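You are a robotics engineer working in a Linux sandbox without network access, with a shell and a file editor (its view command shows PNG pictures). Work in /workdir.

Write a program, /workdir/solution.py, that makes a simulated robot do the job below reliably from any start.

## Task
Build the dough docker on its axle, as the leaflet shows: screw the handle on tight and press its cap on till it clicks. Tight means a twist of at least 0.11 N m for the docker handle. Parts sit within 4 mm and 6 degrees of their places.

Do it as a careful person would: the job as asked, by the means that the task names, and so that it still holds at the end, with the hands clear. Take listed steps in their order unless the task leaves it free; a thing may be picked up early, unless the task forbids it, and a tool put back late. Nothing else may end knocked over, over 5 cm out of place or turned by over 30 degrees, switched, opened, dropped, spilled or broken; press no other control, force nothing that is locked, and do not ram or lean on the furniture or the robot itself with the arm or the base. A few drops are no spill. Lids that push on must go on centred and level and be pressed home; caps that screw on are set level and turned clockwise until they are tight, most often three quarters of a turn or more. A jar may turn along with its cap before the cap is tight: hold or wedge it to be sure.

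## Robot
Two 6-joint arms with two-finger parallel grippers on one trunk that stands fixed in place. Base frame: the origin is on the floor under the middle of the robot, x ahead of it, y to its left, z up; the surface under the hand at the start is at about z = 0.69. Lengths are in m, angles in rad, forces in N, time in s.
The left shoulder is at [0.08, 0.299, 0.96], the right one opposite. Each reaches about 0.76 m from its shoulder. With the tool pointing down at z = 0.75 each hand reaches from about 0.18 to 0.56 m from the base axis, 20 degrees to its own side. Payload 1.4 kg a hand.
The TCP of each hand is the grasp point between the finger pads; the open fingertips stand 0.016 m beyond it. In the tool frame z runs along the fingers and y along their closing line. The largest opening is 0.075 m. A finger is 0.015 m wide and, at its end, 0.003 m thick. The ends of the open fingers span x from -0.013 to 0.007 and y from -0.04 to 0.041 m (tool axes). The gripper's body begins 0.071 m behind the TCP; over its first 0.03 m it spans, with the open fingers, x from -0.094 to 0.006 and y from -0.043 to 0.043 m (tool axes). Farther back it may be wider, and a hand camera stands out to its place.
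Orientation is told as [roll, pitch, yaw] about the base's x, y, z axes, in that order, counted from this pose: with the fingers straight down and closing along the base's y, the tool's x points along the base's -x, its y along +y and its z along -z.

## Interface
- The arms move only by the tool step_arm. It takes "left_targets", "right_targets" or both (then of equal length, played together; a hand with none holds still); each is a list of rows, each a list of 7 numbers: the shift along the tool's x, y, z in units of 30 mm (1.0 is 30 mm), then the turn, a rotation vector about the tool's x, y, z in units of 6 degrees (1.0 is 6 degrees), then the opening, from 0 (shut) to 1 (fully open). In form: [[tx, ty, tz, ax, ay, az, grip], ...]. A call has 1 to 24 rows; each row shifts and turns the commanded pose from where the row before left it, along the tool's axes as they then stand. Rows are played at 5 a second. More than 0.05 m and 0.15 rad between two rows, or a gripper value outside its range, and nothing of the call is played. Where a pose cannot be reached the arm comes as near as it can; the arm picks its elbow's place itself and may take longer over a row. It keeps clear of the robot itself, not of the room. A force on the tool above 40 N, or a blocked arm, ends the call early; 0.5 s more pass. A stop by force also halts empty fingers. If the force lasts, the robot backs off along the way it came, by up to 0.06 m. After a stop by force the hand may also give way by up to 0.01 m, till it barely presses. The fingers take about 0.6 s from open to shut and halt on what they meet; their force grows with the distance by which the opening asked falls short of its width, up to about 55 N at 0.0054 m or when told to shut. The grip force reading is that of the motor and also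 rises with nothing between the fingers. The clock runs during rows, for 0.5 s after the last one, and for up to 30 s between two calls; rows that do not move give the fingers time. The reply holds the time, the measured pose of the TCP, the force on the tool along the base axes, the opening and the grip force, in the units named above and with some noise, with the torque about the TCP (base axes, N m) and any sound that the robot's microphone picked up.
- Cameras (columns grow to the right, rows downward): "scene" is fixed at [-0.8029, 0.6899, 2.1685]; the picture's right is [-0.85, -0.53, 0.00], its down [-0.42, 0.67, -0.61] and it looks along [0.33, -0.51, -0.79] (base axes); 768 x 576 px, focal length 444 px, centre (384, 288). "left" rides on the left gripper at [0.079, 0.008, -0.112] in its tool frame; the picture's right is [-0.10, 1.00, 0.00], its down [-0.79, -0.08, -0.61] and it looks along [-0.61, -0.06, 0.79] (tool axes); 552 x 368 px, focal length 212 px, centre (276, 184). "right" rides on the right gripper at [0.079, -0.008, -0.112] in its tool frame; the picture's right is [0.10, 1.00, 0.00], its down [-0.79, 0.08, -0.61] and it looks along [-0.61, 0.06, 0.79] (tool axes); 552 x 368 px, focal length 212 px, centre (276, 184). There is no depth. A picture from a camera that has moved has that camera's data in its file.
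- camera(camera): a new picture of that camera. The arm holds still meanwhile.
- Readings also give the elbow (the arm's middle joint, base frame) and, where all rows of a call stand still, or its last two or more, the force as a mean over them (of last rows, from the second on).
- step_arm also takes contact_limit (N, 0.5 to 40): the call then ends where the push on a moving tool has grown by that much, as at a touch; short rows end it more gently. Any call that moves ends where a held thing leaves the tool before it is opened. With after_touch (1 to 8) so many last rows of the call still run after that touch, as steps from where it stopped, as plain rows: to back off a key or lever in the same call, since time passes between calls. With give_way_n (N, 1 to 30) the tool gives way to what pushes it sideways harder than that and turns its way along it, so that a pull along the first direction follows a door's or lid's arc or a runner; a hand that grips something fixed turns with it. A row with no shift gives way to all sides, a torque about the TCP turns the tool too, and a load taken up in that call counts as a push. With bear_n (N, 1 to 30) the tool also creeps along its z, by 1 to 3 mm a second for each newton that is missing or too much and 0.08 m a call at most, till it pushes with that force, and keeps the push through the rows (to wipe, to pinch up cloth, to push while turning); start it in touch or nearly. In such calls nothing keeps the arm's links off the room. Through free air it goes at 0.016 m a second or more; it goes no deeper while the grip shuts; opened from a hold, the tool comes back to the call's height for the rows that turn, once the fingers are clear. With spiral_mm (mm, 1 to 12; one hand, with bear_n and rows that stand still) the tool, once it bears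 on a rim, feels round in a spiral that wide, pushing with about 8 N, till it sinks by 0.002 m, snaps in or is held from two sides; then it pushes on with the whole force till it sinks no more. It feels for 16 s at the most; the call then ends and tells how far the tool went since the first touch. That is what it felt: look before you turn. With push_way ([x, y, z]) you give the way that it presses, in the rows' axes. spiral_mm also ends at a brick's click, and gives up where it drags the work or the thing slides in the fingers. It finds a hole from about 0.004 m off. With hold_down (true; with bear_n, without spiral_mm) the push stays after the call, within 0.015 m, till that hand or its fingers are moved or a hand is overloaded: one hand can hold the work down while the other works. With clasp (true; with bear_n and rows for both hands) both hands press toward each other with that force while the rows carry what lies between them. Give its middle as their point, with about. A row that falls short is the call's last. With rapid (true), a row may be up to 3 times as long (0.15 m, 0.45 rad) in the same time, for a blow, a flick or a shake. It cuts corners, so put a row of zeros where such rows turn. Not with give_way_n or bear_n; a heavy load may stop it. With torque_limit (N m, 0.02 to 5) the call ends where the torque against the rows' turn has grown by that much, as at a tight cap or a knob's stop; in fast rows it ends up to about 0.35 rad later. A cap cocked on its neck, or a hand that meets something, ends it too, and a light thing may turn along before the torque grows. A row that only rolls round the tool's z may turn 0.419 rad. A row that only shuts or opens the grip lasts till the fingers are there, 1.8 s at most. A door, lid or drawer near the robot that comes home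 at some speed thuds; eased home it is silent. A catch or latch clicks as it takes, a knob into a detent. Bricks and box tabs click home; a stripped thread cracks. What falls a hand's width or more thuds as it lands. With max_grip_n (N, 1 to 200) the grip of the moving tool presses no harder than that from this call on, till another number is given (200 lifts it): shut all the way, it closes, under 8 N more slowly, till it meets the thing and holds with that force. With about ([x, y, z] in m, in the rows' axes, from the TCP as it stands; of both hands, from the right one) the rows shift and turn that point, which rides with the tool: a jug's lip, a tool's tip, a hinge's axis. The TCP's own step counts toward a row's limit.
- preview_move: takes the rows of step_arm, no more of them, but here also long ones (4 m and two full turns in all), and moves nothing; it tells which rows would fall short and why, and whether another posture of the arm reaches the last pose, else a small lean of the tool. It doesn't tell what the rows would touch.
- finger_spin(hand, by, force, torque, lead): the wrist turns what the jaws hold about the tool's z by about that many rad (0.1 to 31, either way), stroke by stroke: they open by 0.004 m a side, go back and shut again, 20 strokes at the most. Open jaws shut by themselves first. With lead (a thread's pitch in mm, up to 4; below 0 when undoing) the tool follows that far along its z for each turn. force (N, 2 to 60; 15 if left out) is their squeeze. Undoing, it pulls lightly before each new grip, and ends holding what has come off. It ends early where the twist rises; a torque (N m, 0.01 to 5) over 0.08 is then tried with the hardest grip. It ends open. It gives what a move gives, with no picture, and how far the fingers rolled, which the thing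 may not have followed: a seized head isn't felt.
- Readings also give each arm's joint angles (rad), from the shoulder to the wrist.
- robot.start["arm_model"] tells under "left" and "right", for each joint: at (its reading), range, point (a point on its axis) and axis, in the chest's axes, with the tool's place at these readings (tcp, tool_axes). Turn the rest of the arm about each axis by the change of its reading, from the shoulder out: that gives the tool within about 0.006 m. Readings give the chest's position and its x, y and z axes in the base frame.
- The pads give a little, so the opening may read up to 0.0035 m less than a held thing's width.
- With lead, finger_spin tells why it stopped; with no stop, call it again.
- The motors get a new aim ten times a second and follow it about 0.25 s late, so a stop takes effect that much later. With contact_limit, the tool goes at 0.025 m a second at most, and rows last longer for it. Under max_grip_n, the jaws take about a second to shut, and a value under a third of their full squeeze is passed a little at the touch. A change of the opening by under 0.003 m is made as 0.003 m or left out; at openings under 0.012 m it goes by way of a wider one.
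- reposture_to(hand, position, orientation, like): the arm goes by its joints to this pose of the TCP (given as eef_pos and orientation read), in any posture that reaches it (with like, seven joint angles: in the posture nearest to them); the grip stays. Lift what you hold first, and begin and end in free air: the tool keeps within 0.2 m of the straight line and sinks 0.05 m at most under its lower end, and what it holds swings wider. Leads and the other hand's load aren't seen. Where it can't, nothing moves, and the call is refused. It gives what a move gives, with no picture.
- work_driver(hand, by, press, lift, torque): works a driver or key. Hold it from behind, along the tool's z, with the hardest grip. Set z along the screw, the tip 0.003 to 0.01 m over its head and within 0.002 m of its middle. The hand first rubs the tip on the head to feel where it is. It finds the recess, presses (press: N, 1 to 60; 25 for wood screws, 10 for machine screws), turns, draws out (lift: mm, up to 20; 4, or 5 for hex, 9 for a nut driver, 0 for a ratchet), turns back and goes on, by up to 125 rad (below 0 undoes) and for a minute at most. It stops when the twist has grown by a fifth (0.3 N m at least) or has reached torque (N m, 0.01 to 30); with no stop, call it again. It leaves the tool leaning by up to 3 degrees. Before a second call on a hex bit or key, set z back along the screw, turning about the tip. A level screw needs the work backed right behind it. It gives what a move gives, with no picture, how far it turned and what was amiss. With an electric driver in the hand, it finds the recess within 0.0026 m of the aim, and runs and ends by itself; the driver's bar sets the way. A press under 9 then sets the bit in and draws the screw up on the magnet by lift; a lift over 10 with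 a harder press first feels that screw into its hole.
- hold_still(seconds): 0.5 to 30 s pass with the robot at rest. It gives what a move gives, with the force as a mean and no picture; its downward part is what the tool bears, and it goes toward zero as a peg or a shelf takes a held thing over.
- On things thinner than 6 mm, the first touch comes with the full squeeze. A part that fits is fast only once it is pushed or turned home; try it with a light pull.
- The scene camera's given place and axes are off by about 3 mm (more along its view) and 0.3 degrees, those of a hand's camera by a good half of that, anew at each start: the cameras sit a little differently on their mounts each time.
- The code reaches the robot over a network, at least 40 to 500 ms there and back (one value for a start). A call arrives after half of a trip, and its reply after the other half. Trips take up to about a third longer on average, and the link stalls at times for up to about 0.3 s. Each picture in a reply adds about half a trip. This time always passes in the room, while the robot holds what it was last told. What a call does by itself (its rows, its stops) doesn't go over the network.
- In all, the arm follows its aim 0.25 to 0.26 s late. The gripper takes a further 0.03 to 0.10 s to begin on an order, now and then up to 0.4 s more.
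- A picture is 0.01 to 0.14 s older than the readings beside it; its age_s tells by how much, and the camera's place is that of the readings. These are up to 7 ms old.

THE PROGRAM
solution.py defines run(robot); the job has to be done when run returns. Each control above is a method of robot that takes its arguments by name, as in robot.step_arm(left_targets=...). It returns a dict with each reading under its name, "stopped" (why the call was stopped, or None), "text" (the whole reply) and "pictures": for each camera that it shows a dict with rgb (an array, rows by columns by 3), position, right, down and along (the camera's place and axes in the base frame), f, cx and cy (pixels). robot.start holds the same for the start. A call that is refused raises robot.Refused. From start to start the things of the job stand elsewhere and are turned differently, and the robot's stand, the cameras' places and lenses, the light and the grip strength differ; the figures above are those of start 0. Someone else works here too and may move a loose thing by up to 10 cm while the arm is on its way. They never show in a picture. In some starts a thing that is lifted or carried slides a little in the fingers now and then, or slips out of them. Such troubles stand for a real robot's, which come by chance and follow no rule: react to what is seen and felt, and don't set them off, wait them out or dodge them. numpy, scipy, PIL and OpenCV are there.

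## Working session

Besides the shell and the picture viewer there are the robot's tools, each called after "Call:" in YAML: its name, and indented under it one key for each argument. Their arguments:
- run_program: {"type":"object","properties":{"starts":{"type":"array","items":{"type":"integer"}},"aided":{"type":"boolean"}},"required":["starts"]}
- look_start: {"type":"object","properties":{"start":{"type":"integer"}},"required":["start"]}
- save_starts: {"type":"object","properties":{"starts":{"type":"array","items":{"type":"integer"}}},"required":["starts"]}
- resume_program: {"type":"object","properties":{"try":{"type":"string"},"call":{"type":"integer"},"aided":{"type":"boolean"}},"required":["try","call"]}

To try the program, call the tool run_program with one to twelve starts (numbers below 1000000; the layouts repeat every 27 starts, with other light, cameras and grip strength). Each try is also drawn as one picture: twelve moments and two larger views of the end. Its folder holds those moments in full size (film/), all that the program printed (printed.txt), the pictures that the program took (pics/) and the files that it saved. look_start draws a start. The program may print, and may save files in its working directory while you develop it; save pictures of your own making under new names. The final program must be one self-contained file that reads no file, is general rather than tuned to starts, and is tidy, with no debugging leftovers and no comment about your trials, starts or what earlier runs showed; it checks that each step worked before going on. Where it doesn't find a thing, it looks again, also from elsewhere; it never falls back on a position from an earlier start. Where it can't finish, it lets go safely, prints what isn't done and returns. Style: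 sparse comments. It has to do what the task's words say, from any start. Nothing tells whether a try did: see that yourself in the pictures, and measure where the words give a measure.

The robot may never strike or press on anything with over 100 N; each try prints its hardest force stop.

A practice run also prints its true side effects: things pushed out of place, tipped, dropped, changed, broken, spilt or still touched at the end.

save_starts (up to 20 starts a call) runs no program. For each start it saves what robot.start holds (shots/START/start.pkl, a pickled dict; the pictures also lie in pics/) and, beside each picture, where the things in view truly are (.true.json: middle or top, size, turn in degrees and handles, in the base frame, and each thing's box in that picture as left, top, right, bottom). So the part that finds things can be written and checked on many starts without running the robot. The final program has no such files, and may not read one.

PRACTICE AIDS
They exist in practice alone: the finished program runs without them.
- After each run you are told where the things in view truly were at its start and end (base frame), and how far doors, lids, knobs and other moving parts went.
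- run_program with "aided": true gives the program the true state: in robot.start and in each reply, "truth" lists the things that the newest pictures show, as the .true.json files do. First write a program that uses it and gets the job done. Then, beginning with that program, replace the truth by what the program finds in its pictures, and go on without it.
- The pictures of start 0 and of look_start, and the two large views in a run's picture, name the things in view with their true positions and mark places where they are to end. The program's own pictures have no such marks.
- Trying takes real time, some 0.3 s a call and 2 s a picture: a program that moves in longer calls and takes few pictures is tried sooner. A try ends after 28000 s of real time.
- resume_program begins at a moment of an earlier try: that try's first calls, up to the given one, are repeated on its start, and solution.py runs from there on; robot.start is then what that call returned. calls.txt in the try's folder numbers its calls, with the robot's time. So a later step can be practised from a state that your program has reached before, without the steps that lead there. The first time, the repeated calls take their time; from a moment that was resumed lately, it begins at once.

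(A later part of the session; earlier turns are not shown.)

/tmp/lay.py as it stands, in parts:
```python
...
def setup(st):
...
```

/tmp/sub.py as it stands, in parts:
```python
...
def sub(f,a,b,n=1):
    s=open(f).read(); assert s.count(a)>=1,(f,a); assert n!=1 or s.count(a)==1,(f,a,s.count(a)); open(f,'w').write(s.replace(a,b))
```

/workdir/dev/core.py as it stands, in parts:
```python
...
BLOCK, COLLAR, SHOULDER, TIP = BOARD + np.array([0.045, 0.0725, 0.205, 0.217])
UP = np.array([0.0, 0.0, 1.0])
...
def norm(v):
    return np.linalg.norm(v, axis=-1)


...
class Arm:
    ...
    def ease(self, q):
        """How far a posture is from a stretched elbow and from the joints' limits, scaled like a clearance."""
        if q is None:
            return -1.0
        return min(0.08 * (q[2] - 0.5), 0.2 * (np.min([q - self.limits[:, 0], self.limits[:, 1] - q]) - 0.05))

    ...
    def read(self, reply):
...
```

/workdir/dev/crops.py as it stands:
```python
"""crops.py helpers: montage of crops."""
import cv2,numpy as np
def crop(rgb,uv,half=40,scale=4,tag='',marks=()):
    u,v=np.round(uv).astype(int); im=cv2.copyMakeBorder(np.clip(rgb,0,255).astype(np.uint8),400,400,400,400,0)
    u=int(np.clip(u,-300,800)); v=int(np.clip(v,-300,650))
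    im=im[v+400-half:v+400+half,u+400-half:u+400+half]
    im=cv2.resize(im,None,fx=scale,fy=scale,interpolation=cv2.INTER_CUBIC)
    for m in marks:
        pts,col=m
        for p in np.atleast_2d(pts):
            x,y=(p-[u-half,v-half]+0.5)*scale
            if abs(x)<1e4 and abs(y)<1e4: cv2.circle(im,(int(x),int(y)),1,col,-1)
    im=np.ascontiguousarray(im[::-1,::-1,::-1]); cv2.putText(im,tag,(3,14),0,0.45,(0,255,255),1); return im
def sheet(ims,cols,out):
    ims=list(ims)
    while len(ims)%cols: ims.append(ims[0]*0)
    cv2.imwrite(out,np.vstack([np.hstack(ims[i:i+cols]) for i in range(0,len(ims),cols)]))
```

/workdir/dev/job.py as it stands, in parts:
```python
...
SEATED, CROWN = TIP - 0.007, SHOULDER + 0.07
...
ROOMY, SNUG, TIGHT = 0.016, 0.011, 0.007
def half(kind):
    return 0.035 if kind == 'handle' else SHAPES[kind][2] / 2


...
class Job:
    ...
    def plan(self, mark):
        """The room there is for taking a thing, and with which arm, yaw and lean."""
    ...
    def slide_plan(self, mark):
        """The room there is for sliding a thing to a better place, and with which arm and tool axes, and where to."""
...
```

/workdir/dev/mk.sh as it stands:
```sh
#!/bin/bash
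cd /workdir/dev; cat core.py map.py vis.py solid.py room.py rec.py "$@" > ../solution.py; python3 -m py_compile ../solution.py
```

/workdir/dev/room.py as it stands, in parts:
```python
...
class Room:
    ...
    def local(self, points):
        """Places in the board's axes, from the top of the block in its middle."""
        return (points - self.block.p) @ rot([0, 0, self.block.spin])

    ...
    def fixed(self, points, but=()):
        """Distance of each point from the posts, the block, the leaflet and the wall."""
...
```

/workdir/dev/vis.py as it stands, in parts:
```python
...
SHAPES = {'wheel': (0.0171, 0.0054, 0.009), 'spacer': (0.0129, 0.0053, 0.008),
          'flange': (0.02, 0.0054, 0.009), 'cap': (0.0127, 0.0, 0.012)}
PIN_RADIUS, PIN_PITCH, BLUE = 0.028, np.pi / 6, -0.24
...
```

```bash
cd /workdir/dev; cat vis.py solid.py
```

```text
# Outer radius, bore radius and thickness of the flat parts.
SHAPES = {'wheel': (0.0171, 0.0054, 0.009), 'spacer': (0.0129, 0.0053, 0.008),
          'flange': (0.02, 0.0054, 0.009), 'cap': (0.0127, 0.0, 0.012)}
PIN_RADIUS, PIN_PITCH, BLUE = 0.028, np.pi / 6, -0.24


def reach_of(kind):
    return PIN_RADIUS if kind == 'wheel' else SHAPES[kind][0]


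def warmth(rgb):
    return np.log((rgb[..., 0] + 8) / (rgb[..., 2] + 8))


def soft(inside, blur):
    """Share of each pixel that lies where the field is positive."""
    gy, gx = np.gradient(inside)
    return 0.5 + 0.5 * np.tanh(0.85 * inside / (np.hypot(gx, gy) + 1e-9) / blur)


def circle(radius, heights, count=16):
    return np.array([radius * heading(a) + z * UP for a in np.arange(count) * 2 * np.pi / count for z in heights])


def draw_part(kind, eye, rays, spin, blur):
    """Cover of a flat part's faces in a patch of pixels, seen from eye in the part's axes."""
    radius, bore, height = SHAPES[kind]
    slope = (rays[..., 0] + 1j * rays[..., 1]) / np.minimum(rays[..., 2], -0.05)
    mid = eye[0] + 1j * eye[1] - eye[2] * slope
    high, low = mid + slope * height / 2, mid - slope * height / 2
    t = np.clip((high * np.conj(high - low)).real / (np.abs(high - low) ** 2 + 1e-12), 0, 1)
    top = soft(radius - np.abs(high), blur)
    side = np.maximum(soft(radius - np.abs(high + t * (low - high)), blur) - top, 0)
    faces = []
    if kind == 'wheel':
        back = np.exp(-1j * (np.round((np.angle(mid) - spin) / PIN_PITCH) * PIN_PITCH + spin))
        at, way = mid * back, slope * back
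        off = np.abs(at.imag) / np.sqrt(1 + way.imag ** 2)
        out = PIN_RADIUS - at.real + way.real * way.imag * at.imag / (1 + way.imag ** 2)
        inside = np.minimum(0.001 + 0.12 * out - off, out) / np.abs(np.gradient(mid, axis=1))
        pins = (0.5 + 0.5 * np.tanh(0.85 * inside / blur)) * (1 - top) * (1 - side * soft(radius - np.abs(mid), blur))
        side = side * (1 - pins)
        faces.append(pins)
    if bore:
        hole = soft(bore - np.abs(high), blur)
        through = np.minimum(hole, soft(bore - np.abs(low), blur))
        top = top - hole
        faces += [through, hole - through]
    return [top, side] + faces


def smooth(image, weight, sigma):
    """Local mean of the image over the weighted pixels."""
    total = np.dstack([image * weight[..., None], weight]).astype(np.float32)
    total = cv2.GaussianBlur(total, (0, 0), sigma) + 0.003 * np.float32(cv2.mean(total)[:total.shape[2]])
    return total[..., :-1] / (total[..., -1:] + 1e-9)


class Patch:
    """The unmasked pixels round some points, to be explained as coloured layers before a smooth background."""

    def __init__(self, picture, points):
        self.picture, size = picture, np.array(picture.free.shape[::-1])
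        uv = picture.pixels(points)
        low = np.clip(np.floor(uv.min(0) - 3), 0, size - 3).astype(int)
        high = np.clip(np.ceil(uv.max(0) + 4), low + 3, size).astype(int)
        self.box = np.s_[low[1]:high[1], low[0]:high[0]]
        self.uv = np.dstack(np.mgrid[self.box][::-1])
        hull = np.zeros(self.uv.shape[:2], np.uint8)
        cv2.fillConvexPoly(hull, cv2.convexHull(np.round(np.clip(uv - low, -999, 999)).astype(np.int32)), 1)
        self.use = (cv2.dilate(hull, np.ones((5, 5), np.uint8)) > 0) & picture.free[self.box]
        self.size, self.image, self.rays = self.use.sum(), picture.rgb[self.box], picture.rays(self.uv)
        self.sigma = 1.5 + 0.015 * np.sqrt(self.size)

    def draw(self, kind, p, up, spin, blur):
        return draw_part(kind, (self.picture.p - p) @ up, self.rays @ up, spin, blur)

    def explain(self, layers):
        self.ground = np.maximum(1 - sum(layers), 0)
        rest = self.image.copy()
        for cover in (layers[0], self.ground):
            rest -= cover[..., None] * smooth(self.image, np.square(cover * cover) * self.use, self.sigma)
        A, rest = np.stack([cover[self.use] for cover in layers], 1), rest[self.use]
        self.rest = rest - A @ np.linalg.solve(A.T @ A + 1e-2 * np.eye(A.shape[1]), A.T @ rest)
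        return self.rest.ravel()

    def misfit(self):
        """The share of the patch's detail that the layers leave unexplained."""
        rest = np.zeros_like(self.image)
        rest[self.use] = self.rest
        left, detail = [(image - smooth(image, self.use, self.sigma))[self.use].std() for image in (rest, self.image)]
        return left / (detail + 1e-6)

    def colours(self, cover):
        return self.image[self.use & (cover >= 0.8 * cover[self.use].max())]

    def seek(self, layers, reach):
        """How well, and at which shift in pixels, the layers' edges agree best with the picture's."""
        rows, columns = self.box
        edges = np.pad(self.picture.edges, ((reach, reach), (reach, reach), (0, 0)))
        window = edges[rows.start:rows.stop + 2 * reach, columns.start:columns.stop + 2 * reach]
        score = 0.0
        for cover in (sum(layers), layers[0]):
            cover = cover.astype(np.float32)
            pattern = cover - cv2.GaussianBlur(cover, (0, 0), 2.5)
            for channel in cv2.split(window):
                score = score + cv2.matchTemplate(channel, pattern, cv2.TM_CCORR) ** 2 / (np.square(pattern).sum() + 1)
        _, best, _, place = cv2.minMaxLoc(score)
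        return best, np.array(place) - reach


def descend(residual, v, rounds=10):
    """Robust Gauss-Newton on parameters that are scaled to about a pixel each."""
    def cost(r):
        return np.sqrt(1 + (r / 10) ** 2).sum()

    v = np.array(v, float)
    r = residual(v)
    for _ in range(rounds):
        J = np.stack([(residual(v + 0.02 * e) - r) / 0.02 for e in np.eye(len(v))], 1)
        weighted = J.T / np.sqrt(1 + (r / 10) ** 2)
        step = -np.linalg.solve(weighted @ J + 1e-3 * np.eye(len(v)), weighted @ r)
        step *= min(1, 2 / (np.abs(step).max() + 1e-9))
        for stride in (2.0, 0.9, 0.3):
            tried = residual(v + stride * step)
            if cost(tried) < cost(r):
                v, r = v + stride * step, tried
                break
        else:
            break
        if np.abs(step).max() < 0.03:
            break
    residual(v)
    return v


class Find:
    """A thing fitted to a picture near p: in its own plane, or also in distance and in tilt about a given axis."""

    def __init__(self, picture, kind, p, up=np.eye(3), reach=0.004, spin=None, depth=False, hinge=None):
        self.kind, self.p, self.up, self.spin, self.misfit = kind, p, up, spin or 0.0, 9.0
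        bounds = circle(reach_of(kind) + 0.005, (-0.007, 0.007)) @ up.T
        patch = Patch(picture, p + bounds)
        if patch.size < 50:
            return
        distance = norm(p - picture.p)
        pixel = max(distance / picture.f, 0.0007)
        spins = [self.spin] if spin is not None or kind != 'wheel' else np.arange(6) * PIN_PITCH / 6
        tries = [(*patch.seek(patch.draw(kind, p, up, s, 0.9), int(reach / pixel) + 2), s) for s in spins]
        _, shift, spin = max(tries, key=lambda result: result[0])
        ray = picture.rays(picture.pixels(p) + shift)
        p = picture.p + ray * (distance / norm(ray) if depth else (p - picture.p) @ up[:, 2] / (ray @ up[:, 2]))
        patch = self.patch = Patch(picture, p + bounds)
        if patch.size < 50:
            return
        ways = np.array([up[:, 0], up[:, 1], 3 * (p - picture.p) / distance]) * pixel

        def residual(v):
            shape = np.r_[v[2:], 0, 0]
            self.p, self.spin = p + shape[:3] @ ways, spin + 0.05 * v[1]
            self.up = up if hinge is None else rot(0.04 * shape[3] * hinge) @ up
            self.layers = patch.draw(kind, self.p, self.up, self.spin, 0.9 * np.exp(0.3 * v[0]))
            return np.r_[patch.explain(self.layers), 10 * v[0], 3 * shape[3]]

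        descend(residual, np.zeros(4 + depth + (hinge is not None)))
        self.misfit, self.uv = patch.misfit(), picture.pixels(self.p)
        self.colour, self.side = [np.median(patch.colours(cover), 0) for cover in self.layers[:2]]
        ground = patch.colours(patch.ground)
        self.ground = np.median(ground[warmth(ground) >= np.median(warmth(ground))], 0)

    def plausible(self, limit=0.78):
        if self.misfit > limit or warmth(self.ground) - warmth(self.colour) < 0.12:
            return False
        if self.kind == 'spacer':
            return min(warmth(self.colour), warmth(self.side)) < BLUE
        top, side = self.colour.sum() / self.ground.sum(), self.side.sum() / self.ground.sum()
        return -0.3 < warmth(self.colour) < 0.45 and (top < 0.6 or top < 0.9 and side < 0.6 if self.kind == 'cap' else top > 0.6)


def from_above(picture, z, cell=0.002):
    """The picture redrawn on a level plane: colours, validity and the place of each cell."""
    steps = np.arange(-0.48, 0.48, cell, dtype=np.float32)
    places = np.stack(np.meshgrid(picture.p[0] + steps, picture.p[1] + steps, [z]), -1)[:, :, 0]
    uv = picture.pixels(places).astype(np.float32)
    valid = cv2.remap(picture.free.astype(np.float32), uv, None, cv2.INTER_NEAREST) > 0
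    valid &= norm(places - picture.p) < min(0.55, 3.2 * (picture.p[2] - z))
    x, y, width, height = cv2.boundingRect(valid.astype(np.uint8))
    box = np.s_[y:y + max(height, 2), x:x + max(width, 2)]
    return cv2.remap(picture.rgb, uv[box], None, cv2.INTER_LINEAR), valid[box], places[box]


def candidates(picture):
    """Places on the board where a ring of one colour stands out from the wood round it."""
    cell = 0.002
    rgb, valid, places = from_above(picture, BOARD + 0.008, cell)
    fields = (np.dstack([warmth(rgb), np.log(rgb.mean(2) + 8), np.ones(valid.shape)]) * valid[..., None]).astype(np.float32)
    distance = np.hypot(*np.mgrid[-18:19, -18:19]) * cell

    def mean(inner, outer):
        kernel = ((distance >= inner) & (distance <= outer)).astype(np.float32)
        total = cv2.filter2D(fields, -1, kernel / kernel.sum(), borderType=cv2.BORDER_CONSTANT)
        return total[..., 0] / (total[..., 2] + 1e-3), total[..., 1] / (total[..., 2] + 1e-3), total[..., 2]

    found = []
    for kinds, ring, beyond in ((['spacer'], (0.005, 0.012), (0.016, 0.022)), (['cap'], (0, 0.012), (0.016, 0.022)),
                                (['wheel', 'flange'], (0.007, 0.018), (0.028, 0.036))):
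        warm, light, share = mean(*ring)
        around, lit, shown = mean(*beyond)
        if kinds == ['spacer']:
            score = (around - warm - 0.4) * (warm < -0.15)
        elif kinds == ['cap']:
            score = (lit - light - 0.3) * (warm > -0.3) * (around - warm > 0.1)
        else:
            score = (around - warm + 0.5 * (light - lit) - 0.12) * (np.abs(warm) < 0.45) * (lit - light < 0.4)
        score = (score * (share > 0.8) * (shown > 0.55) * (around > 0.12)).astype(np.float32)
        for v, u in np.argwhere((score > 0.05) & (score == cv2.dilate(score, np.ones((19, 19), np.uint8)))):
            if all(norm(places[v, u] - other) > 0.02 for _, other in found):
                found.append((kinds, places[v, u]))
    return found


def pierced(picture, top):
    """Whether a bore shows at this place, which tells a part from the rim of the board."""
    near = top + np.array([[x, y, 0] for x in np.arange(-3, 4) for y in np.arange(-3, 4)]) * 0.002
    uv = picture.pixels(near[:, None] + np.vstack([np.zeros(3), circle(0.011, [0], 8)])).astype(np.float32)
    light = np.log(cv2.remap(picture.rgb[..., 2], uv, None, cv2.INTER_LINEAR, borderMode=cv2.BORDER_REPLICATE) + 8)
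    return (np.sort(light[:, 1:], 1)[:, 1] - light[:, 0]).max() > 0.12


def find_parts(picture, most=40, near=None):
    near = picture.p if near is None else near
    finds = []
    likely = [(kinds, top) for kinds, top in candidates(picture) if len(kinds) == 1 or pierced(picture, top)]
    for kinds, top in sorted(likely, key=lambda c: norm(c[1] - near))[:most]:
        tries = [Find(picture, k, np.r_[top[:2], BOARD + SHAPES[k][2] / 2]) for k in kinds]
        best = min(tries, key=lambda f: f.misfit)
        if best.plausible() and all(norm(best.p - f.p) > 0.015 for f in finds):
            finds.append(best)
    return finds


def square(half, corner, heights):
    return np.array([np.sqrt(2) * (half - corner) * heading(a) + corner * heading(a + b) + z * UP
                     for a in np.pi / 4 + np.arange(4) * np.pi / 2 for b in np.linspace(-1, 1, 4) * np.pi / 4 for z in heights])


# Convex pieces from the top down, each with the weight of its outline.
SOLIDS = {
    'handle': [(circle(0.0076, [0.035]), 1), (circle(0.0076, [0.035, 0.027]), 1), (square(0.0126, 0.0062, [0.027]), 1),
               (square(0.0126, 0.0062, [0.027, -0.029]), 1), (circle(0.012, [-0.029, -0.035]), 0.7)],
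    'tip': [(np.vstack([circle(0.003, [0]), circle(0.004, [-0.002, -0.012])]), 3), (circle(0.0048, [-0.012, -0.04]), 1)],
    'block': [(circle(0.0048, [0.16, 0.0275]), 1), (circle(0.0125, [0.0275]), 1), (square(0.038, 0.0005, [0]), 0.5),
              (square(0.038, 0.0005, [0, -0.045]), 1)]}
SOLIDS['rod'], SOLIDS['mounted'] = SOLIDS['block'][:2], SOLIDS['handle']


def contour(picture, kind, p, axes):
    """Pixels, normals and weights along the visible outlines of a solid's pieces."""
    samples, fronts = [], []
    for points, weight in SOLIDS[kind][::1 if (picture.p - p) @ axes[:, 2] > 0 else -1]:
        uv = picture.pixels(p + points @ axes.T)
        hull = uv[cv2.convexHull(uv.astype(np.float32), returnPoints=False)[:, 0]]
        edges = np.vstack([hull[1:], hull[:1]]) - hull
        lengths = norm(edges) + 1e-9
        inward, ends = edges[:, ::-1] * [-1, 1] / lengths[:, None], np.cumsum(lengths)
        along = (np.arange(60) + 0.5) / 60 * ends[-1]
        k = np.searchsorted(ends, along)
        at = hull[k] + edges[k] * (1 - (ends[k] - along) / lengths[k])[:, None]
        shown = np.full(60, weight * ends[-1])
        for normals, offsets in fronts:
            shown *= np.clip(-(at @ normals.T - offsets).min(1) - 0.2, 0, 1)
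        fronts.append((inward, (inward * hull).sum(1)))
        samples.append(np.column_stack([at, inward[k], shown]))
    samples = np.vstack(samples).astype(np.float32)
    return samples[samples[:, 4] > 0]


def edginess(picture, samples, shifts, faint=0.04):
    """For each shift, how well the picture's edges run along the contour: 0 to 1."""
    uv = (samples[:, :2] + shifts[:, None]).astype(np.float32)
    slopes = cv2.remap(picture.slopes, uv, None, cv2.INTER_CUBIC if len(shifts) == 1 else cv2.INTER_LINEAR)
    normal, other = samples[:, 2], samples[:, 3]
    a, b, c, d = np.moveaxis(slopes, -1, 0)
    across = np.square(a * normal + c * other) + np.square(b * normal + d * other)
    sharp = np.sqrt(across) / (np.sqrt(3 * (a * a + b * b + c * c + d * d) - 2 * across) + faint)
    free = cv2.remap(picture.free.view(np.uint8), uv, None, cv2.INTER_NEAREST)
    return np.where(free, sharp, 0.02 / (0.02 + faint)) @ samples[:, 4] / samples[:, 4].sum()


class Outline:
    """A solid fitted to a picture's edges near p: level, or with a hinge sliding along its axis and tipping about p."""

    def __init__(self, picture, kind, p, up=np.eye(3), reach=0.004, spin=None, hinge=None):
        self.kind, still = kind, np.zeros((1, 2))
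        span = int(reach * picture.f / norm(p - picture.p)) + 1
        shifts = np.mgrid[-span:span + 1, -span:span + 1].reshape(2, -1).T
        shifts = shifts[norm(shifts) <= span]

        def pose(v):
            axes = up if hinge is None else rot(0.04 * v[3] * hinge) @ up
            normal = axes[:, 2] if hinge is None else cross(axes[:, 2], hinge)
            ray = picture.rays(picture.pixels(p) + v[:2])
            return picture.p + ray * ((p - picture.p) @ normal) / (ray @ normal), axes, 0.1 * v[2]

        def score(v, shifts=still, faint=0.15):
            at, axes, turn = pose(v)
            self.samples = contour(picture, kind, at, axes @ rot([0, 0, turn]))
            return edginess(picture, self.samples, shifts, faint)

        tries = []
        for turn, tip in itertools.product(np.arange(8) * np.pi / 16 if spin is None else [spin], [0] if hinge is None else range(-8, 9)):
            scores = score(np.r_[0, 0, turn / 0.1, tip], shifts, 0.04)
            tries.append((scores.max(), np.r_[shifts[scores.argmax()], turn / 0.1, tip]))
        free = np.eye(4)[[True, True, spin is None, hinge is not None]]
        ways = [a + b for a, b in itertools.combinations([0 * free[0], *free, *-free], 2) if (a + b).any()]
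        results = []
        for _, v in sorted(tries, key=lambda t: -t[0])[:2]:
            best = score(v)[0]
            for step in (0.8, 0.3, 0.1):
                for _ in range(8):
                    better, moved = max(((score(v + step * way)[0], v + step * way) for way in ways), key=lambda t: t[0])
                    if better <= best:
                        break
                    best, v = better, moved
            results.append((best, v))
        v = max(results, key=lambda t: t[0])[1]
        self.p, self.up, self.spin = pose(v)
        self.misfit, self.uv = 1 - score(v, faint=0.04)[0], picture.pixels(self.p)


def scan(pictures, kind, z, wood, taken=(), up=np.eye(3)):
    """Where a solid, wooden at these points, stands out best in all the pictures together, and by how much."""
    cell, tile = 0.003, 20
    places = np.stack(np.meshgrid(0.12 + cell * np.arange(200), -0.6 + cell * np.arange(440), [z]), -1)[:, :, 0]
    total, count, strange = np.zeros((3, *places.shape[:2]), np.float32)
    for picture in pictures:
        shown = picture.shows(places) & (norm(places - picture.p) < 0.6)
        scores = np.zeros_like(total)
        for row, column in itertools.product(range(0, 440, tile), range(0, 200, tile)):
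            box = np.s_[row:row + tile, column:column + tile]
            if shown[box].any():
                here = places[box][shown[box]]
                samples = contour(picture, kind, here.mean(0), up)[::3]
                scores[box][shown[box]] = edginess(picture, samples, picture.pixels(here) - picture.pixels(here.mean(0)))
        scores = cv2.dilate(scores, np.ones((3, 3), np.uint8))[..., None]
        total += shown * (scores - smooth(scores, shown, 6))[..., 0]
        count += shown
        strange += shown * (picture.shows(places[:, :, None] + wood) & (picture.warmth_at(places[:, :, None] + wood) < 0.3)).mean(2)
    total = cv2.GaussianBlur(total / (count + 2), (0, 0), 0.8)
    total[strange > 0.2 * count] = 0
    for p, radius in taken:
        total[norm(places[..., :2] - p[:2]) < radius] = 0
    return places.reshape(-1, 3)[total.argmax()], total.max()
```

```bash
cd /workdir/dev; sed -n 262,300p job.py; cat /tmp/sub.py; cat pics.py; cat harness.py
```

```text
        mark.here = False
        self.room.posts.pop(mark.kind, None)


class Job:
    """The steps of the leaflet. The left hand builds; either hand brings things within its reach."""

    def __init__(self, robot):
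        self.left, self.right = self.arms = [Arm(robot, 'left'), Arm(robot, 'right')]
        self.room = Room(self.arms)
        self.eyes = Eyes(self.arms, self.room)
        self.map, self.staged, self.lost = self.eyes.map, None, None
        self.misses, self.turned = [], 0.0
        self.todo = [f'thread a {kind}' for kind in STACK] + ['set the handle on', 'tighten it', 'set the cap on', 'press it home']
        self.due = Counter(['handle', 'cap'] + STACK)
        self.note = self.eyes.note = robot.note  #D
        self.eyes.truth = self.truth = robot.truth_near  #D

    def trace(self, arm, what):  #D
        self.note(what, ' '.join(arm.trace)); arm.trace = []  #D
  #D
    def leeway(self, arm, mark, R, tips=None):
        """How much room the open hand has round a thing, or the shut hand with its tips so far from it, and straight up."""
        kind, shut = mark.kind, tips is not None
        p, width = (mark.p + tips - R @ FINGERTIPS, 0.001) if shut else (mark.p - R @ grip_point(kind), opening(kind))
        low = arm.solve(p, R)
        high = None if low is None else arm.solve(p + LIFT, R, low)
        if high is None:
            return -1.0
        but = ['arm', 'handle'] if kind == 'handle' else ['arm']
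        (gap, heights), (upper, _) = [self.room.gaps(arm, q, width, but) for q in (low, high)]
        balls = hand_balls(width)
        gap, centres = np.minimum(gap, upper), p + balls[:, :3] @ R.T
        for other in self.map.marks:
            if other.here and other is not mark and other.kind in SHAPES:
                beside = norm(centres[:, :2] - other.p[:2]) - reach_of(other.kind)
                gap[:len(balls)] = np.minimum(gap[:len(balls)], outside(beside, centres[:, 2] - BOARD - 0.012) - balls[:, 3] + 0.004)
        gap[:6] += 0.008
        sight = self.room.fixed(np.linspace(mark.p, p + R @ arm.eye, 8)[1:], ['handle'])
import os; os.chdir('/workdir/dev')
def sub(f,a,b,n=1):
    s=open(f).read(); assert s.count(a)>=1,(f,a); assert n!=1 or s.count(a)==1,(f,a,s.count(a)); open(f,'w').write(s.replace(a,b))
"""pics.py RUN out cols scale l,t,r,b calls...: montage of logged pictures (turned upright)."""
import sys,pickle,glob,cv2,numpy as np
run=glob.glob('/workdir/runs/%s*'%sys.argv[1])[0]; L=pickle.load(open(run+'/log.pkl','rb'))
cols=int(sys.argv[3]); sc=float(sys.argv[4]); l,t,r,b=map(int,sys.argv[5].split(',')); ims=[]; ids=[]
for a in sys.argv[6:]:
    if '-' in a: x,y=map(int,a.split('-')); ids+=range(x,min(y+1,len(L)))
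    else: ids.append(int(a))
for i in ids:
    if L[i][0]!='camera': continue
    for k,c in L[i][2]['pictures'].items():
        im=cv2.imdecode(c['rgb'],1)[t:b,l:r][::-1,::-1,::-1]
        im=cv2.resize(np.ascontiguousarray(im),None,fx=sc,fy=sc,interpolation=cv2.INTER_CUBIC)
        cv2.putText(im,'%d%s'%(i,k[0]),(3,14),0,0.5,(0,255,255),1); ims.append(im)
while len(ims)%cols: ims.append(ims[0]*0)
cv2.imwrite(sys.argv[2],np.vstack([np.hstack(ims[i:i+cols]) for i in range(0,len(ims),cols)]))
"""Pictures of a logged run with a map fitted to them and tied to the truth."""
import sys,pickle,glob,os,time
sys.path.insert(0,'/workdir/dev')
from crops import *
exec(''.join(open('/workdir/dev/%s.py'%n).read() for n in('core','map','vis','solid')))
NM={'pin wheel':'wheel','spacer ring':'spacer','end flange':'flange','handle cap':'cap','docker handle':'handle','docker axle':'axle'}
np.set_printoptions(precision=4,suppress=True,linewidth=200)
class Rb: pass
def pictures(run):
    L=pickle.load(open(glob.glob('/workdir/runs/%s*'%run)[0]+'/log.pkl','rb'))
    rb=Rb(); rb.start=L[0][2]; arms=[Arm(rb,'left'),Arm(rb,'right')]; out=[]
    for i,(n,kw,r) in enumerate(L):
        if n=='camera' and kw['camera']!='scene':
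            a=arms[kw['camera']=='right']; c=r['pictures'][a.side]
            rb.camera=lambda camera:{'pictures':{camera:dict(c,rgb=cv2.imdecode(c['rgb'],1))}}
            p=a.shoot(); p.i=i; p.width=a.width; p.truth=[dict(t,kind=NM[t['name']]) for t in r.get('truth') or [] if t['name'] in NM]; out.append(p)
        elif n!='start' and 'left_eef_pos' in r or n!='start' and 'right_eef_pos' in r:
            for a in arms:
                if a.side+'_targets' in kw or kw.get('hand')==a.side: a.read(r)
    return arms,out
def calibrated(run):
    f='/tmp/cal_%s.pkl'%run; arms,P=pictures(run)
    if os.path.exists(f): th=pickle.load(open(f,'rb'))
    else:
        M=Map(arms)
        for p in P:
            p.place()
            for t in p.truth:
                c=np.array(t['centre'])
                if t['kind'] in SHAPES and c[2]<0.712 and not any(norm(m.p-c)<0.0015 for m in M.marks):
                    for m in M.marks:
                        if norm(m.p-c)<0.015: m.here=False
                    c[2]=BOARD+SHAPES[t['kind']][2]/2; M.add(t['kind'],c,(4e-4,4e-4,2e-4))
            F=[f for f in find_parts(p) if p.width>0.045 or norm(f.uv-p.pixels(p.tcp))>45]
            for k,m in M.match(p,F).items(): p.seen.append((m,F[k].uv,0.15+0.6*F[k].misfit))
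            M.pictures.append(p); M.adjust(2)
        M.adjust(3); th=[a.theta for a in arms]; pickle.dump(th,open(f,'wb'))
    for a,t in zip(arms,th): a.theta=t
    for p in P: p.place()
    return arms,P
def outline(p,f):
    if isinstance(f,Outline): return f.samples[:,:2],(255,0,0)
    pts=[]
    for c in f.layers:
        m=cv2.resize(c,None,fx=4,fy=4)>0.5; e=m&~cv2.erode(m.astype(np.uint8),np.ones((3,3))).astype(bool)
        pts.append((np.argwhere(e)[::7,::-1]+0.5)/4-0.5+f.patch.uv[0,0])
    return np.vstack(pts),(255,0,0)
```

```bash
cd /workdir/runs; ls | tail -40 | tr '\n' ' '; echo; grep -n "slide plan\|TROUBLE\|plan spacer\|target\|hooked\|drawn\|slid" 025_start53/notes.txt | tail -40 | cut -c1-200; cat /workdir/dev/x7.py
```

```text
019_start3 020_start8 021_start29 021_start31 021_start32 021_start33 021_start34 021_start36 021_start38 021_start40 021_start41 021_start42 021_start43 021_start45 022_start12 023_start10 023_start12 023_start17 023_start21 023_start26 023_start5 023_start8 024_start10 024_start12 024_start21 024_start26 024_start5 024_start8 025_start35 025_start37 025_start39 025_start44 025_start46 025_start47 025_start48 025_start49 025_start50 025_start51 025_start52 025_start53 
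369:[408]    target 0.4275 (np.True_, array([0.746 , 0.6378]))
373:[418]    target 0.5562 (np.True_, array([-0.4255,  1.1049]))
379:[423]    target 0.577 (np.True_, array([-0.755 , -1.8734]))
393:[437] plan spacer [0.5074 0.1212 0.706 ] -0.0079 ('left', 0.9, 0.0)
394:[437] plan spacer [ 0.5666 -0.1173  0.7059] 0.022 ('right', 0.5062, 0.35)
396:[441]    target 0.503 (np.True_, array([0.0249, 1.6079]))
401:[448]    target 0.6494 (np.True_, array([-0.026 ,  0.1692]))
414:[461]    target 0.4812 (np.True_, array([-0.9913, -0.9497]))
416:[461] plan spacer [ 0.3378 -0.0307  0.706 ] 0.022 ('left', -0.8722, 0.38)
417:[466]    target 0.5539 (np.True_, array([-0.1995,  0.0883]))
421:[474]    target 0.6604 (np.True_, array([-0.0933, -0.6799]))
438:[492]    target 0.4957 (np.True_, array([0.346 , 0.4491]))
442:[501]    target 0.6579 (np.True_, array([0.5903, 2.4374]))
448:[509]    target 0.6739 (np.True_, array([ 0.5471, -0.9015]))
463:[528] plan spacer [0.5073 0.1212 0.706 ] -0.0077 ('left', 0.8999, 0.0)
464:[528] slide plan [0.5073 0.1212 0.706 ] 0.0088 ('right', array([ 0.167 ,  0.6479, -0.7432]), array([ 0.  , -0.09,  0.  ]))
466:[532]    target 0.5158 (np.True_, array([ 1.5048, -3.6215]))
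469:[534]    target 0.6495 (False, array([10.6307, 17.4354]))
471:[534] TROUBLE the spacer is not where it was
478:[544] plan spacer [0.5068 0.1214 0.706 ] -0.0082 ('left', 0.8999, 0.0)
479:[544] slide plan [0.5068 0.1214 0.706 ] 0.0059 ('right', array([ 0.1666,  0.648 , -0.7432]), array([ 0.  , -0.09, -0.  ]))
480:[544] TROUBLE a spacer cannot be reached
481:[544] plan spacer [0.5068 0.1214 0.706 ] -0.0082 ('left', 0.8999, 0.0)
482:[544] slide plan [0.5068 0.1214 0.706 ] 0.0059 ('right', array([ 0.1666,  0.648 , -0.7432]), array([ 0.  , -0.09, -0.  ]))
483:[544] TROUBLE a spacer cannot be reached
484:[544] plan spacer [0.5068 0.1214 0.706 ] -0.0082 ('left', 0.8999, 0.0)
485:[544] slide plan [0.5068 0.1214 0.706 ] 0.0059 ('right', array([ 0.1666,  0.648 , -0.7432]), array([ 0.  , -0.09, -0.  ]))
486:[544] TROUBLE a spacer cannot be reached
487:[544] plan spacer [0.5068 0.1214 0.706 ] -0.0082 ('left', 0.8999, 0.0)
488:[544] slide plan [0.5068 0.1214 0.706 ] 0.0059 ('right', array([ 0.1666,  0.648 , -0.7432]), array([ 0.  , -0.09, -0.  ]))
489:[544] TROUBLE a spacer cannot be reached
490:[544] plan spacer [0.5068 0.1214 0.706 ] -0.0082 ('left', 0.8999, 0.0)
491:[544] slide plan [0.5068 0.1214 0.706 ] 0.0059 ('right', array([ 0.1666,  0.648 , -0.7432]), array([ 0.  , -0.09, -0.  ]))
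492:[544] TROUBLE a spacer cannot be reached
493:[544] plan spacer [0.5068 0.1214 0.706 ] -0.0082 ('left', 0.8999, 0.0)
494:[544] slide plan [0.5068 0.1214 0.706 ] 0.0059 ('right', array([ 0.1666,  0.648 , -0.7432]), array([ 0.  , -0.09, -0.  ]))
495:[544] TROUBLE a spacer cannot be reached
496:[544] plan spacer [0.5068 0.1214 0.706 ] -0.0082 ('left', 0.8999, 0.0)
497:[544] slide plan [0.5068 0.1214 0.706 ] 0.0059 ('right', array([ 0.1666,  0.648 , -0.7432]), array([ 0.  , -0.09, -0.  ]))
498:[544] TROUBLE a spacer cannot be reached


def run(robot):
    robot = Rec(robot)
    job = Job(robot); eyes = job.eyes
    try:
        eyes.survey()
        for kind, count in job.due.items():
            eyes.search(kind, count, eyes.tip.p)
        for m in job.map.marks: job.note(m.kind, m.hits, m.here, m.p, m.spin, job.truth(m.p))
        marks = [m for m in job.map.marks if m.here and m.kind in SHAPES]
        gaps = [job.plan(m)[0] for m in marks]
        for gap, mark in sorted(zip(gaps, marks), key=lambda t: t[0])[:2]:
            if gap > ROOMY: break
            job.note('HARD', mark.kind, mark.p, gap)
            hidden = [m for m in job.map.of(mark.kind) if m is not mark]
            kind = mark.kind
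            for m in hidden: m.kind = 'gone'
            job.due[kind] = 1
            def one():
                job.fetch(kind); job.note('FETCHED'); job.put(job.left)
            real = job.map.match
            def match(picture, finds):
                for f in finds:
                    if f.kind == kind and any(norm(f.p - m.p) < 0.015 for m in hidden): f.kind = 'gone'
                return real(picture, finds)
            job.map.match = match
            job.attempt(one)
            job.map.match = real
            for m in hidden: m.kind = kind
    except Exception:
        import traceback; robot.note(traceback.format_exc())
    robot.note('END'); robot.save(); print(' ' * 2500)
```

```bash
cd /workdir/dev; python3 pics.py 025_start53 /tmp/v143.png 2 1.6 0,0,552,368 530-536; sed -n 463,478p ../runs/025_start53/notes.txt | cut -c1-200
```

```text
[528] plan spacer [0.5073 0.1212 0.706 ] -0.0077 ('left', 0.8999, 0.0)
[528] slide plan [0.5073 0.1212 0.706 ] 0.0088 ('right', array([ 0.167 ,  0.6479, -0.7432]), array([ 0.  , -0.09,  0.  ]))
[532]    solid block 0.5884 [ 0.4 -1.2]
[532]    target 0.5158 (np.True_, array([ 1.5048, -3.6215]))
[532] look right 1 1 2.5632
[534]    solid block 0.5828 [-6.1  6.1]
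[534]    target 0.6495 (False, array([10.6307, 17.4354]))
[534] look right 0 0 
[534] TROUBLE the spacer is not where it was
[536] search spacer [0.5073 0.1212 0.702 ]
[541]    solid handle 0.4269 [-0.3  0.5]
[541] look left 2 2 0.6128
[541] search spacer [0.5073 0.1212 0.702 ]
[544]    new spacer [0.5074 0.1221 0.706 ] 0.6144
[544] look left 4 3 0.5347
[544] plan spacer [0.5068 0.1214 0.706 ] -0.0082 ('left', 0.8999, 0.0)
```

View /tmp/v143.png

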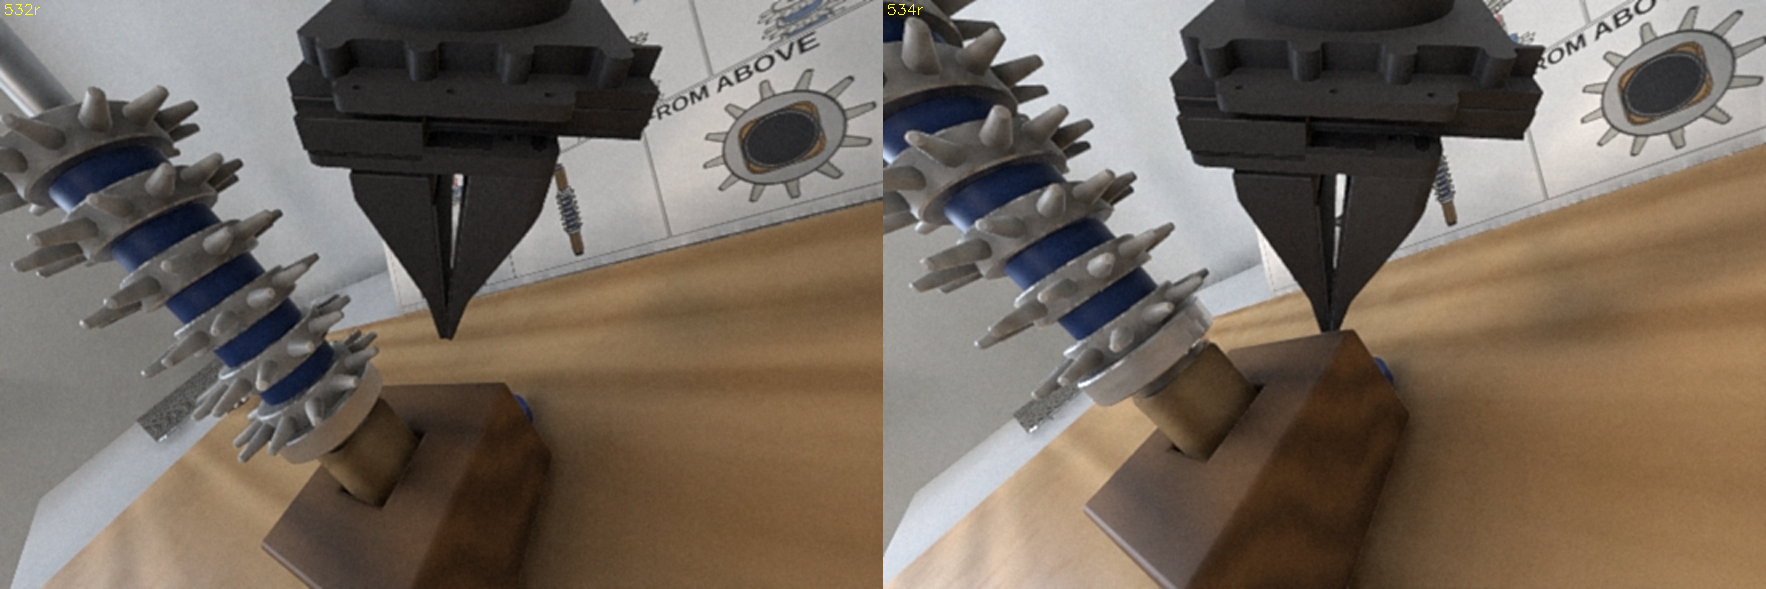

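```bash
cat /tmp/lay.py; ls /workdir/shots/26 /workdir/shots/26/pics; ls /tmp/*.py | tail -50 | tr '\n' ' '
```

```text
import pickle,re,sys,glob,json,os,time
sys.path.insert(0,'/workdir/dev'); from replay import *
G=load(); globals().update({k:v for k,v in G.items() if k[0]!='_'})
NM={'pin wheel':'wheel','spacer ring':'spacer','end flange':'flange','handle cap':'cap','docker handle':'handle'}
np.set_printoptions(precision=3,suppress=True,linewidth=200)
class Rb:
    def note(s,*a): pass
    def truth_near(s,p): return ''
def layout(st):
    T=[]
    for s in [k for k in range(200) if k%27==st]:
      for f in glob.glob(f'/workdir/shots/{s}/pics/*.true.json'):
        for t in json.load(open(f))['things']:
            if t['name'] in NM and all(norm(np.array(t['centre'])-u['centre'])>0.01 for u in T): T.append(t)
    fl=max([t['centre'] for t in T if t['name']=='end flange'],key=lambda c:c[1])
    return T,np.array([fl[0]+0.105,fl[1]-0.035,0.919])
def setup(st):
    rb=Rb(); rb.start=pickle.load(open(f'/workdir/shots/{st}/start.pkl','rb')); T,axle=layout(st)
    job=Job(rb)
    for a in job.arms: a.q=np.r_[-0.5,Room.TUCKED,1.57,0]
    for t in T:
        m=job.map.add(NM[t['name']],t['centre']); m.spin=np.radians(t['yaw']); m.tilt=t['tilt']
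        if m.kind=='handle': job.room.posts['handle']=(m.p,0.018,BOARD+0.07)
    m=job.map.add('cap',np.r_[axle[:2]+[-0.032,-0.141],0.708]); m.tilt=0
    job.eyes.tip=job.map.add('tip',axle); job.room.block=job.map.add('block',np.r_[axle[:2],BLOCK]); job.room.posts['axle']=(axle,0.012,TIP)
    return job
/workdir/shots/26:
pics
start.pkl

/workdir/shots/26/pics:
000_left.json
000_left.png
000_left.true.json
000_right.json
000_right.png
000_right.true.json
000_scene.json
000_scene.png
000_scene.true.json
/tmp/an1.py /tmp/an2.py /tmp/an3.py /tmp/an4.py /tmp/an5.py /tmp/an6.py /tmp/an7.py /tmp/an8.py /tmp/dbg1.py /tmp/dbg2.py /tmp/fr.py /tmp/fr2.py /tmp/lay.py /tmp/leaf.py /tmp/reach.py /tmp/sub.py /tmp/t1.py /tmp/t10.py /tmp/t11.py /tmp/t12.py /tmp/t13.py /tmp/t14.py /tmp/t15.py /tmp/t2.py /tmp/t20.py /tmp/t21.py /tmp/t22.py /tmp/t23.py /tmp/t24.py /tmp/t25.py /tmp/t26.py /tmp/t27.py /tmp/t28.py /tmp/t3.py /tmp/t30.py /tmp/t31.py /tmp/t32.py /tmp/t33.py /tmp/t4.py /tmp/t5.py /tmp/t6.py /tmp/t7.py /tmp/t8.py /tmp/t9.py 
```

```bash
cd /workdir/dev; cp job.py job_v5.py; cp core.py core_v5.py; cat replay.py | head -20; PYTHONPATH=/tmp python3 - <<'E'
from sub import *
sub('job.py',"""        sight = self.room.fixed(np.linspace(mark.p, p + R @ arm.eye, 8)[1:], ['handle'])
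        gap = min(gap.min(), heights[6:len(balls)].min() + 0.008, sight.min() + 0.006 * (1 + shut), arm.ease(low), arm.ease(high),
""","""        top = mark.p + half(kind) * UP
        sight = self.room.fixed(top + np.outer(np.linspace(0.3, 1, 14) ** 2, p + R @ arm.eye + 0.02 * shut * UP - top), ['handle'])
        gap = min(gap.min(), heights[6:len(balls)].min() + 0.008, sight.min() + 0.007, arm.ease(low), arm.ease(high),
""")
E
./mk.sh job.py; cat > /tmp/t40.py <<'E'
exec(open('/tmp/lay.py').read())
for st in map(int,sys.argv[1:]):
    job=setup(st); tip=job.eyes.tip
    for m in job.map.marks:
        if m.kind in SHAPES and norm((m.p-tip.p)[:2])<0.13:
            out=[]
            for name,posts in (('bare',{}),('one',{'stack':(tip.p,PIN_RADIUS,0.793)}),('full',{'stack':(tip.p,PIN_RADIUS,0.902),'axle':(tip.p,0.018,CROWN if m.kind=='cap' else TIP)})):
                keep=dict(job.room.posts); job.room.posts.update(posts)
                p=job.plan(m); s=''
                if p[0]<SNUG:
                    q=job.slide_plan(m); s=' slide %.4f'%q[0]+(' %s %s %s'%(q[1].side,q[2][:,2],q[3]) if q[1:] else '')
                out.append('   %s %.4f %s'%(name,p[0],p[1:] and (p[1].side,round(float(p[2]),2),p[3]))+s)
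                job.room.posts=keep
                if p[0]>0.02 and name=='full': out=out[-1:]
            print(st,m.kind,job.room.local(m.p)[:2]); print('\n'.join(out),flush=True)
E
python3 /tmp/t40.py 17 26
```

```text
"""replay.py RUN [upto]: runs solution.py against the logged replies (as long as the calls agree)."""
import sys,pickle,numpy as np,cv2
class End(BaseException): pass
class Replay:
    class Refused(Exception): pass
    def __init__(s,run,upto=1e9):
        s.L=pickle.load(open(run+'/log.pkl','rb')); s.start=s.L[0][2]; s.i=0; s.upto=upto; s.extra=0
    def __getattr__(s,n):
        def kind(n,kw):
            if n!='step_arm': return n
            side='left' if 'left_targets' in kw else 'right'
            return side+('move' if np.abs(np.array(kw[side+'_targets'])[:,:6]).max()>0 else 'jaws')
        def g(**kw):
            want=kind(n,kw)
            if s.i+1>=len(s.L) or s.i>=s.upto: raise End('end of log')
            if want.endswith('move') and kind(*s.L[s.i+1][:2])!=want:
                s.extra=s.__dict__.get('extra',0)+1
                if s.extra>12: raise End('diverged at %d'%s.i)
                return [r for m,k,r in s.L[1:s.i+1] if m=='step_arm'][-1]
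            s.extra=0; s.i+=1
17 flange [-0.105  0.035]
   full 0.0217 ('left', -0.54, 0.38)
17 wheel [0.027 0.097]
   full 0.0201 ('left', -1.78, 0.38)
17 spacer [ 0.071 -0.002]
   bare 0.0052 ('left', 0.7, 0.15) slide 0.0113 left [-0.023 -0.434 -0.9  ] [0.035 0.02  0.   ]
   one 0.0052 ('left', 0.7, 0.15) slide 0.0117 left [ 0.15  -0.487 -0.86 ] [0.03  0.052 0.   ]
   full 0.0005 ('left', 1.02, 0.0) slide 0.0113 left [ 0.142 -0.668 -0.731] [0.03  0.052 0.   ]
17 flange [-0.105 -0.045]
   full 0.0220 ('left', -0.71, 0.38)
26 flange [-0.105  0.035]
   full 0.0215 ('left', -0.4, 0.38)
26 wheel [0.021 0.125]
   full 0.0220 ('left', -0.12, 0.38)
26 spacer [ 0.053 -0.012]
   bare -0.0038 ('left', 0.6, 0.0) slide 0.0074 left [ 0.03  -0.509 -0.86 ] [0.052 0.03  0.   ]
   one -0.0038 ('left', 0.6, 0.0) slide 0.0032 right [ 0.165  0.648 -0.743] [ 0.03  -0.052  0.   ]
   full -0.0082 ('left', 0.92, 0.0) slide 0.0032 right [ 0.165  0.648 -0.743] [ 0.   -0.09  0.  ]
26 flange [-0.105 -0.045]
   full 0.0220 ('left', -0.61, 0.38)
```

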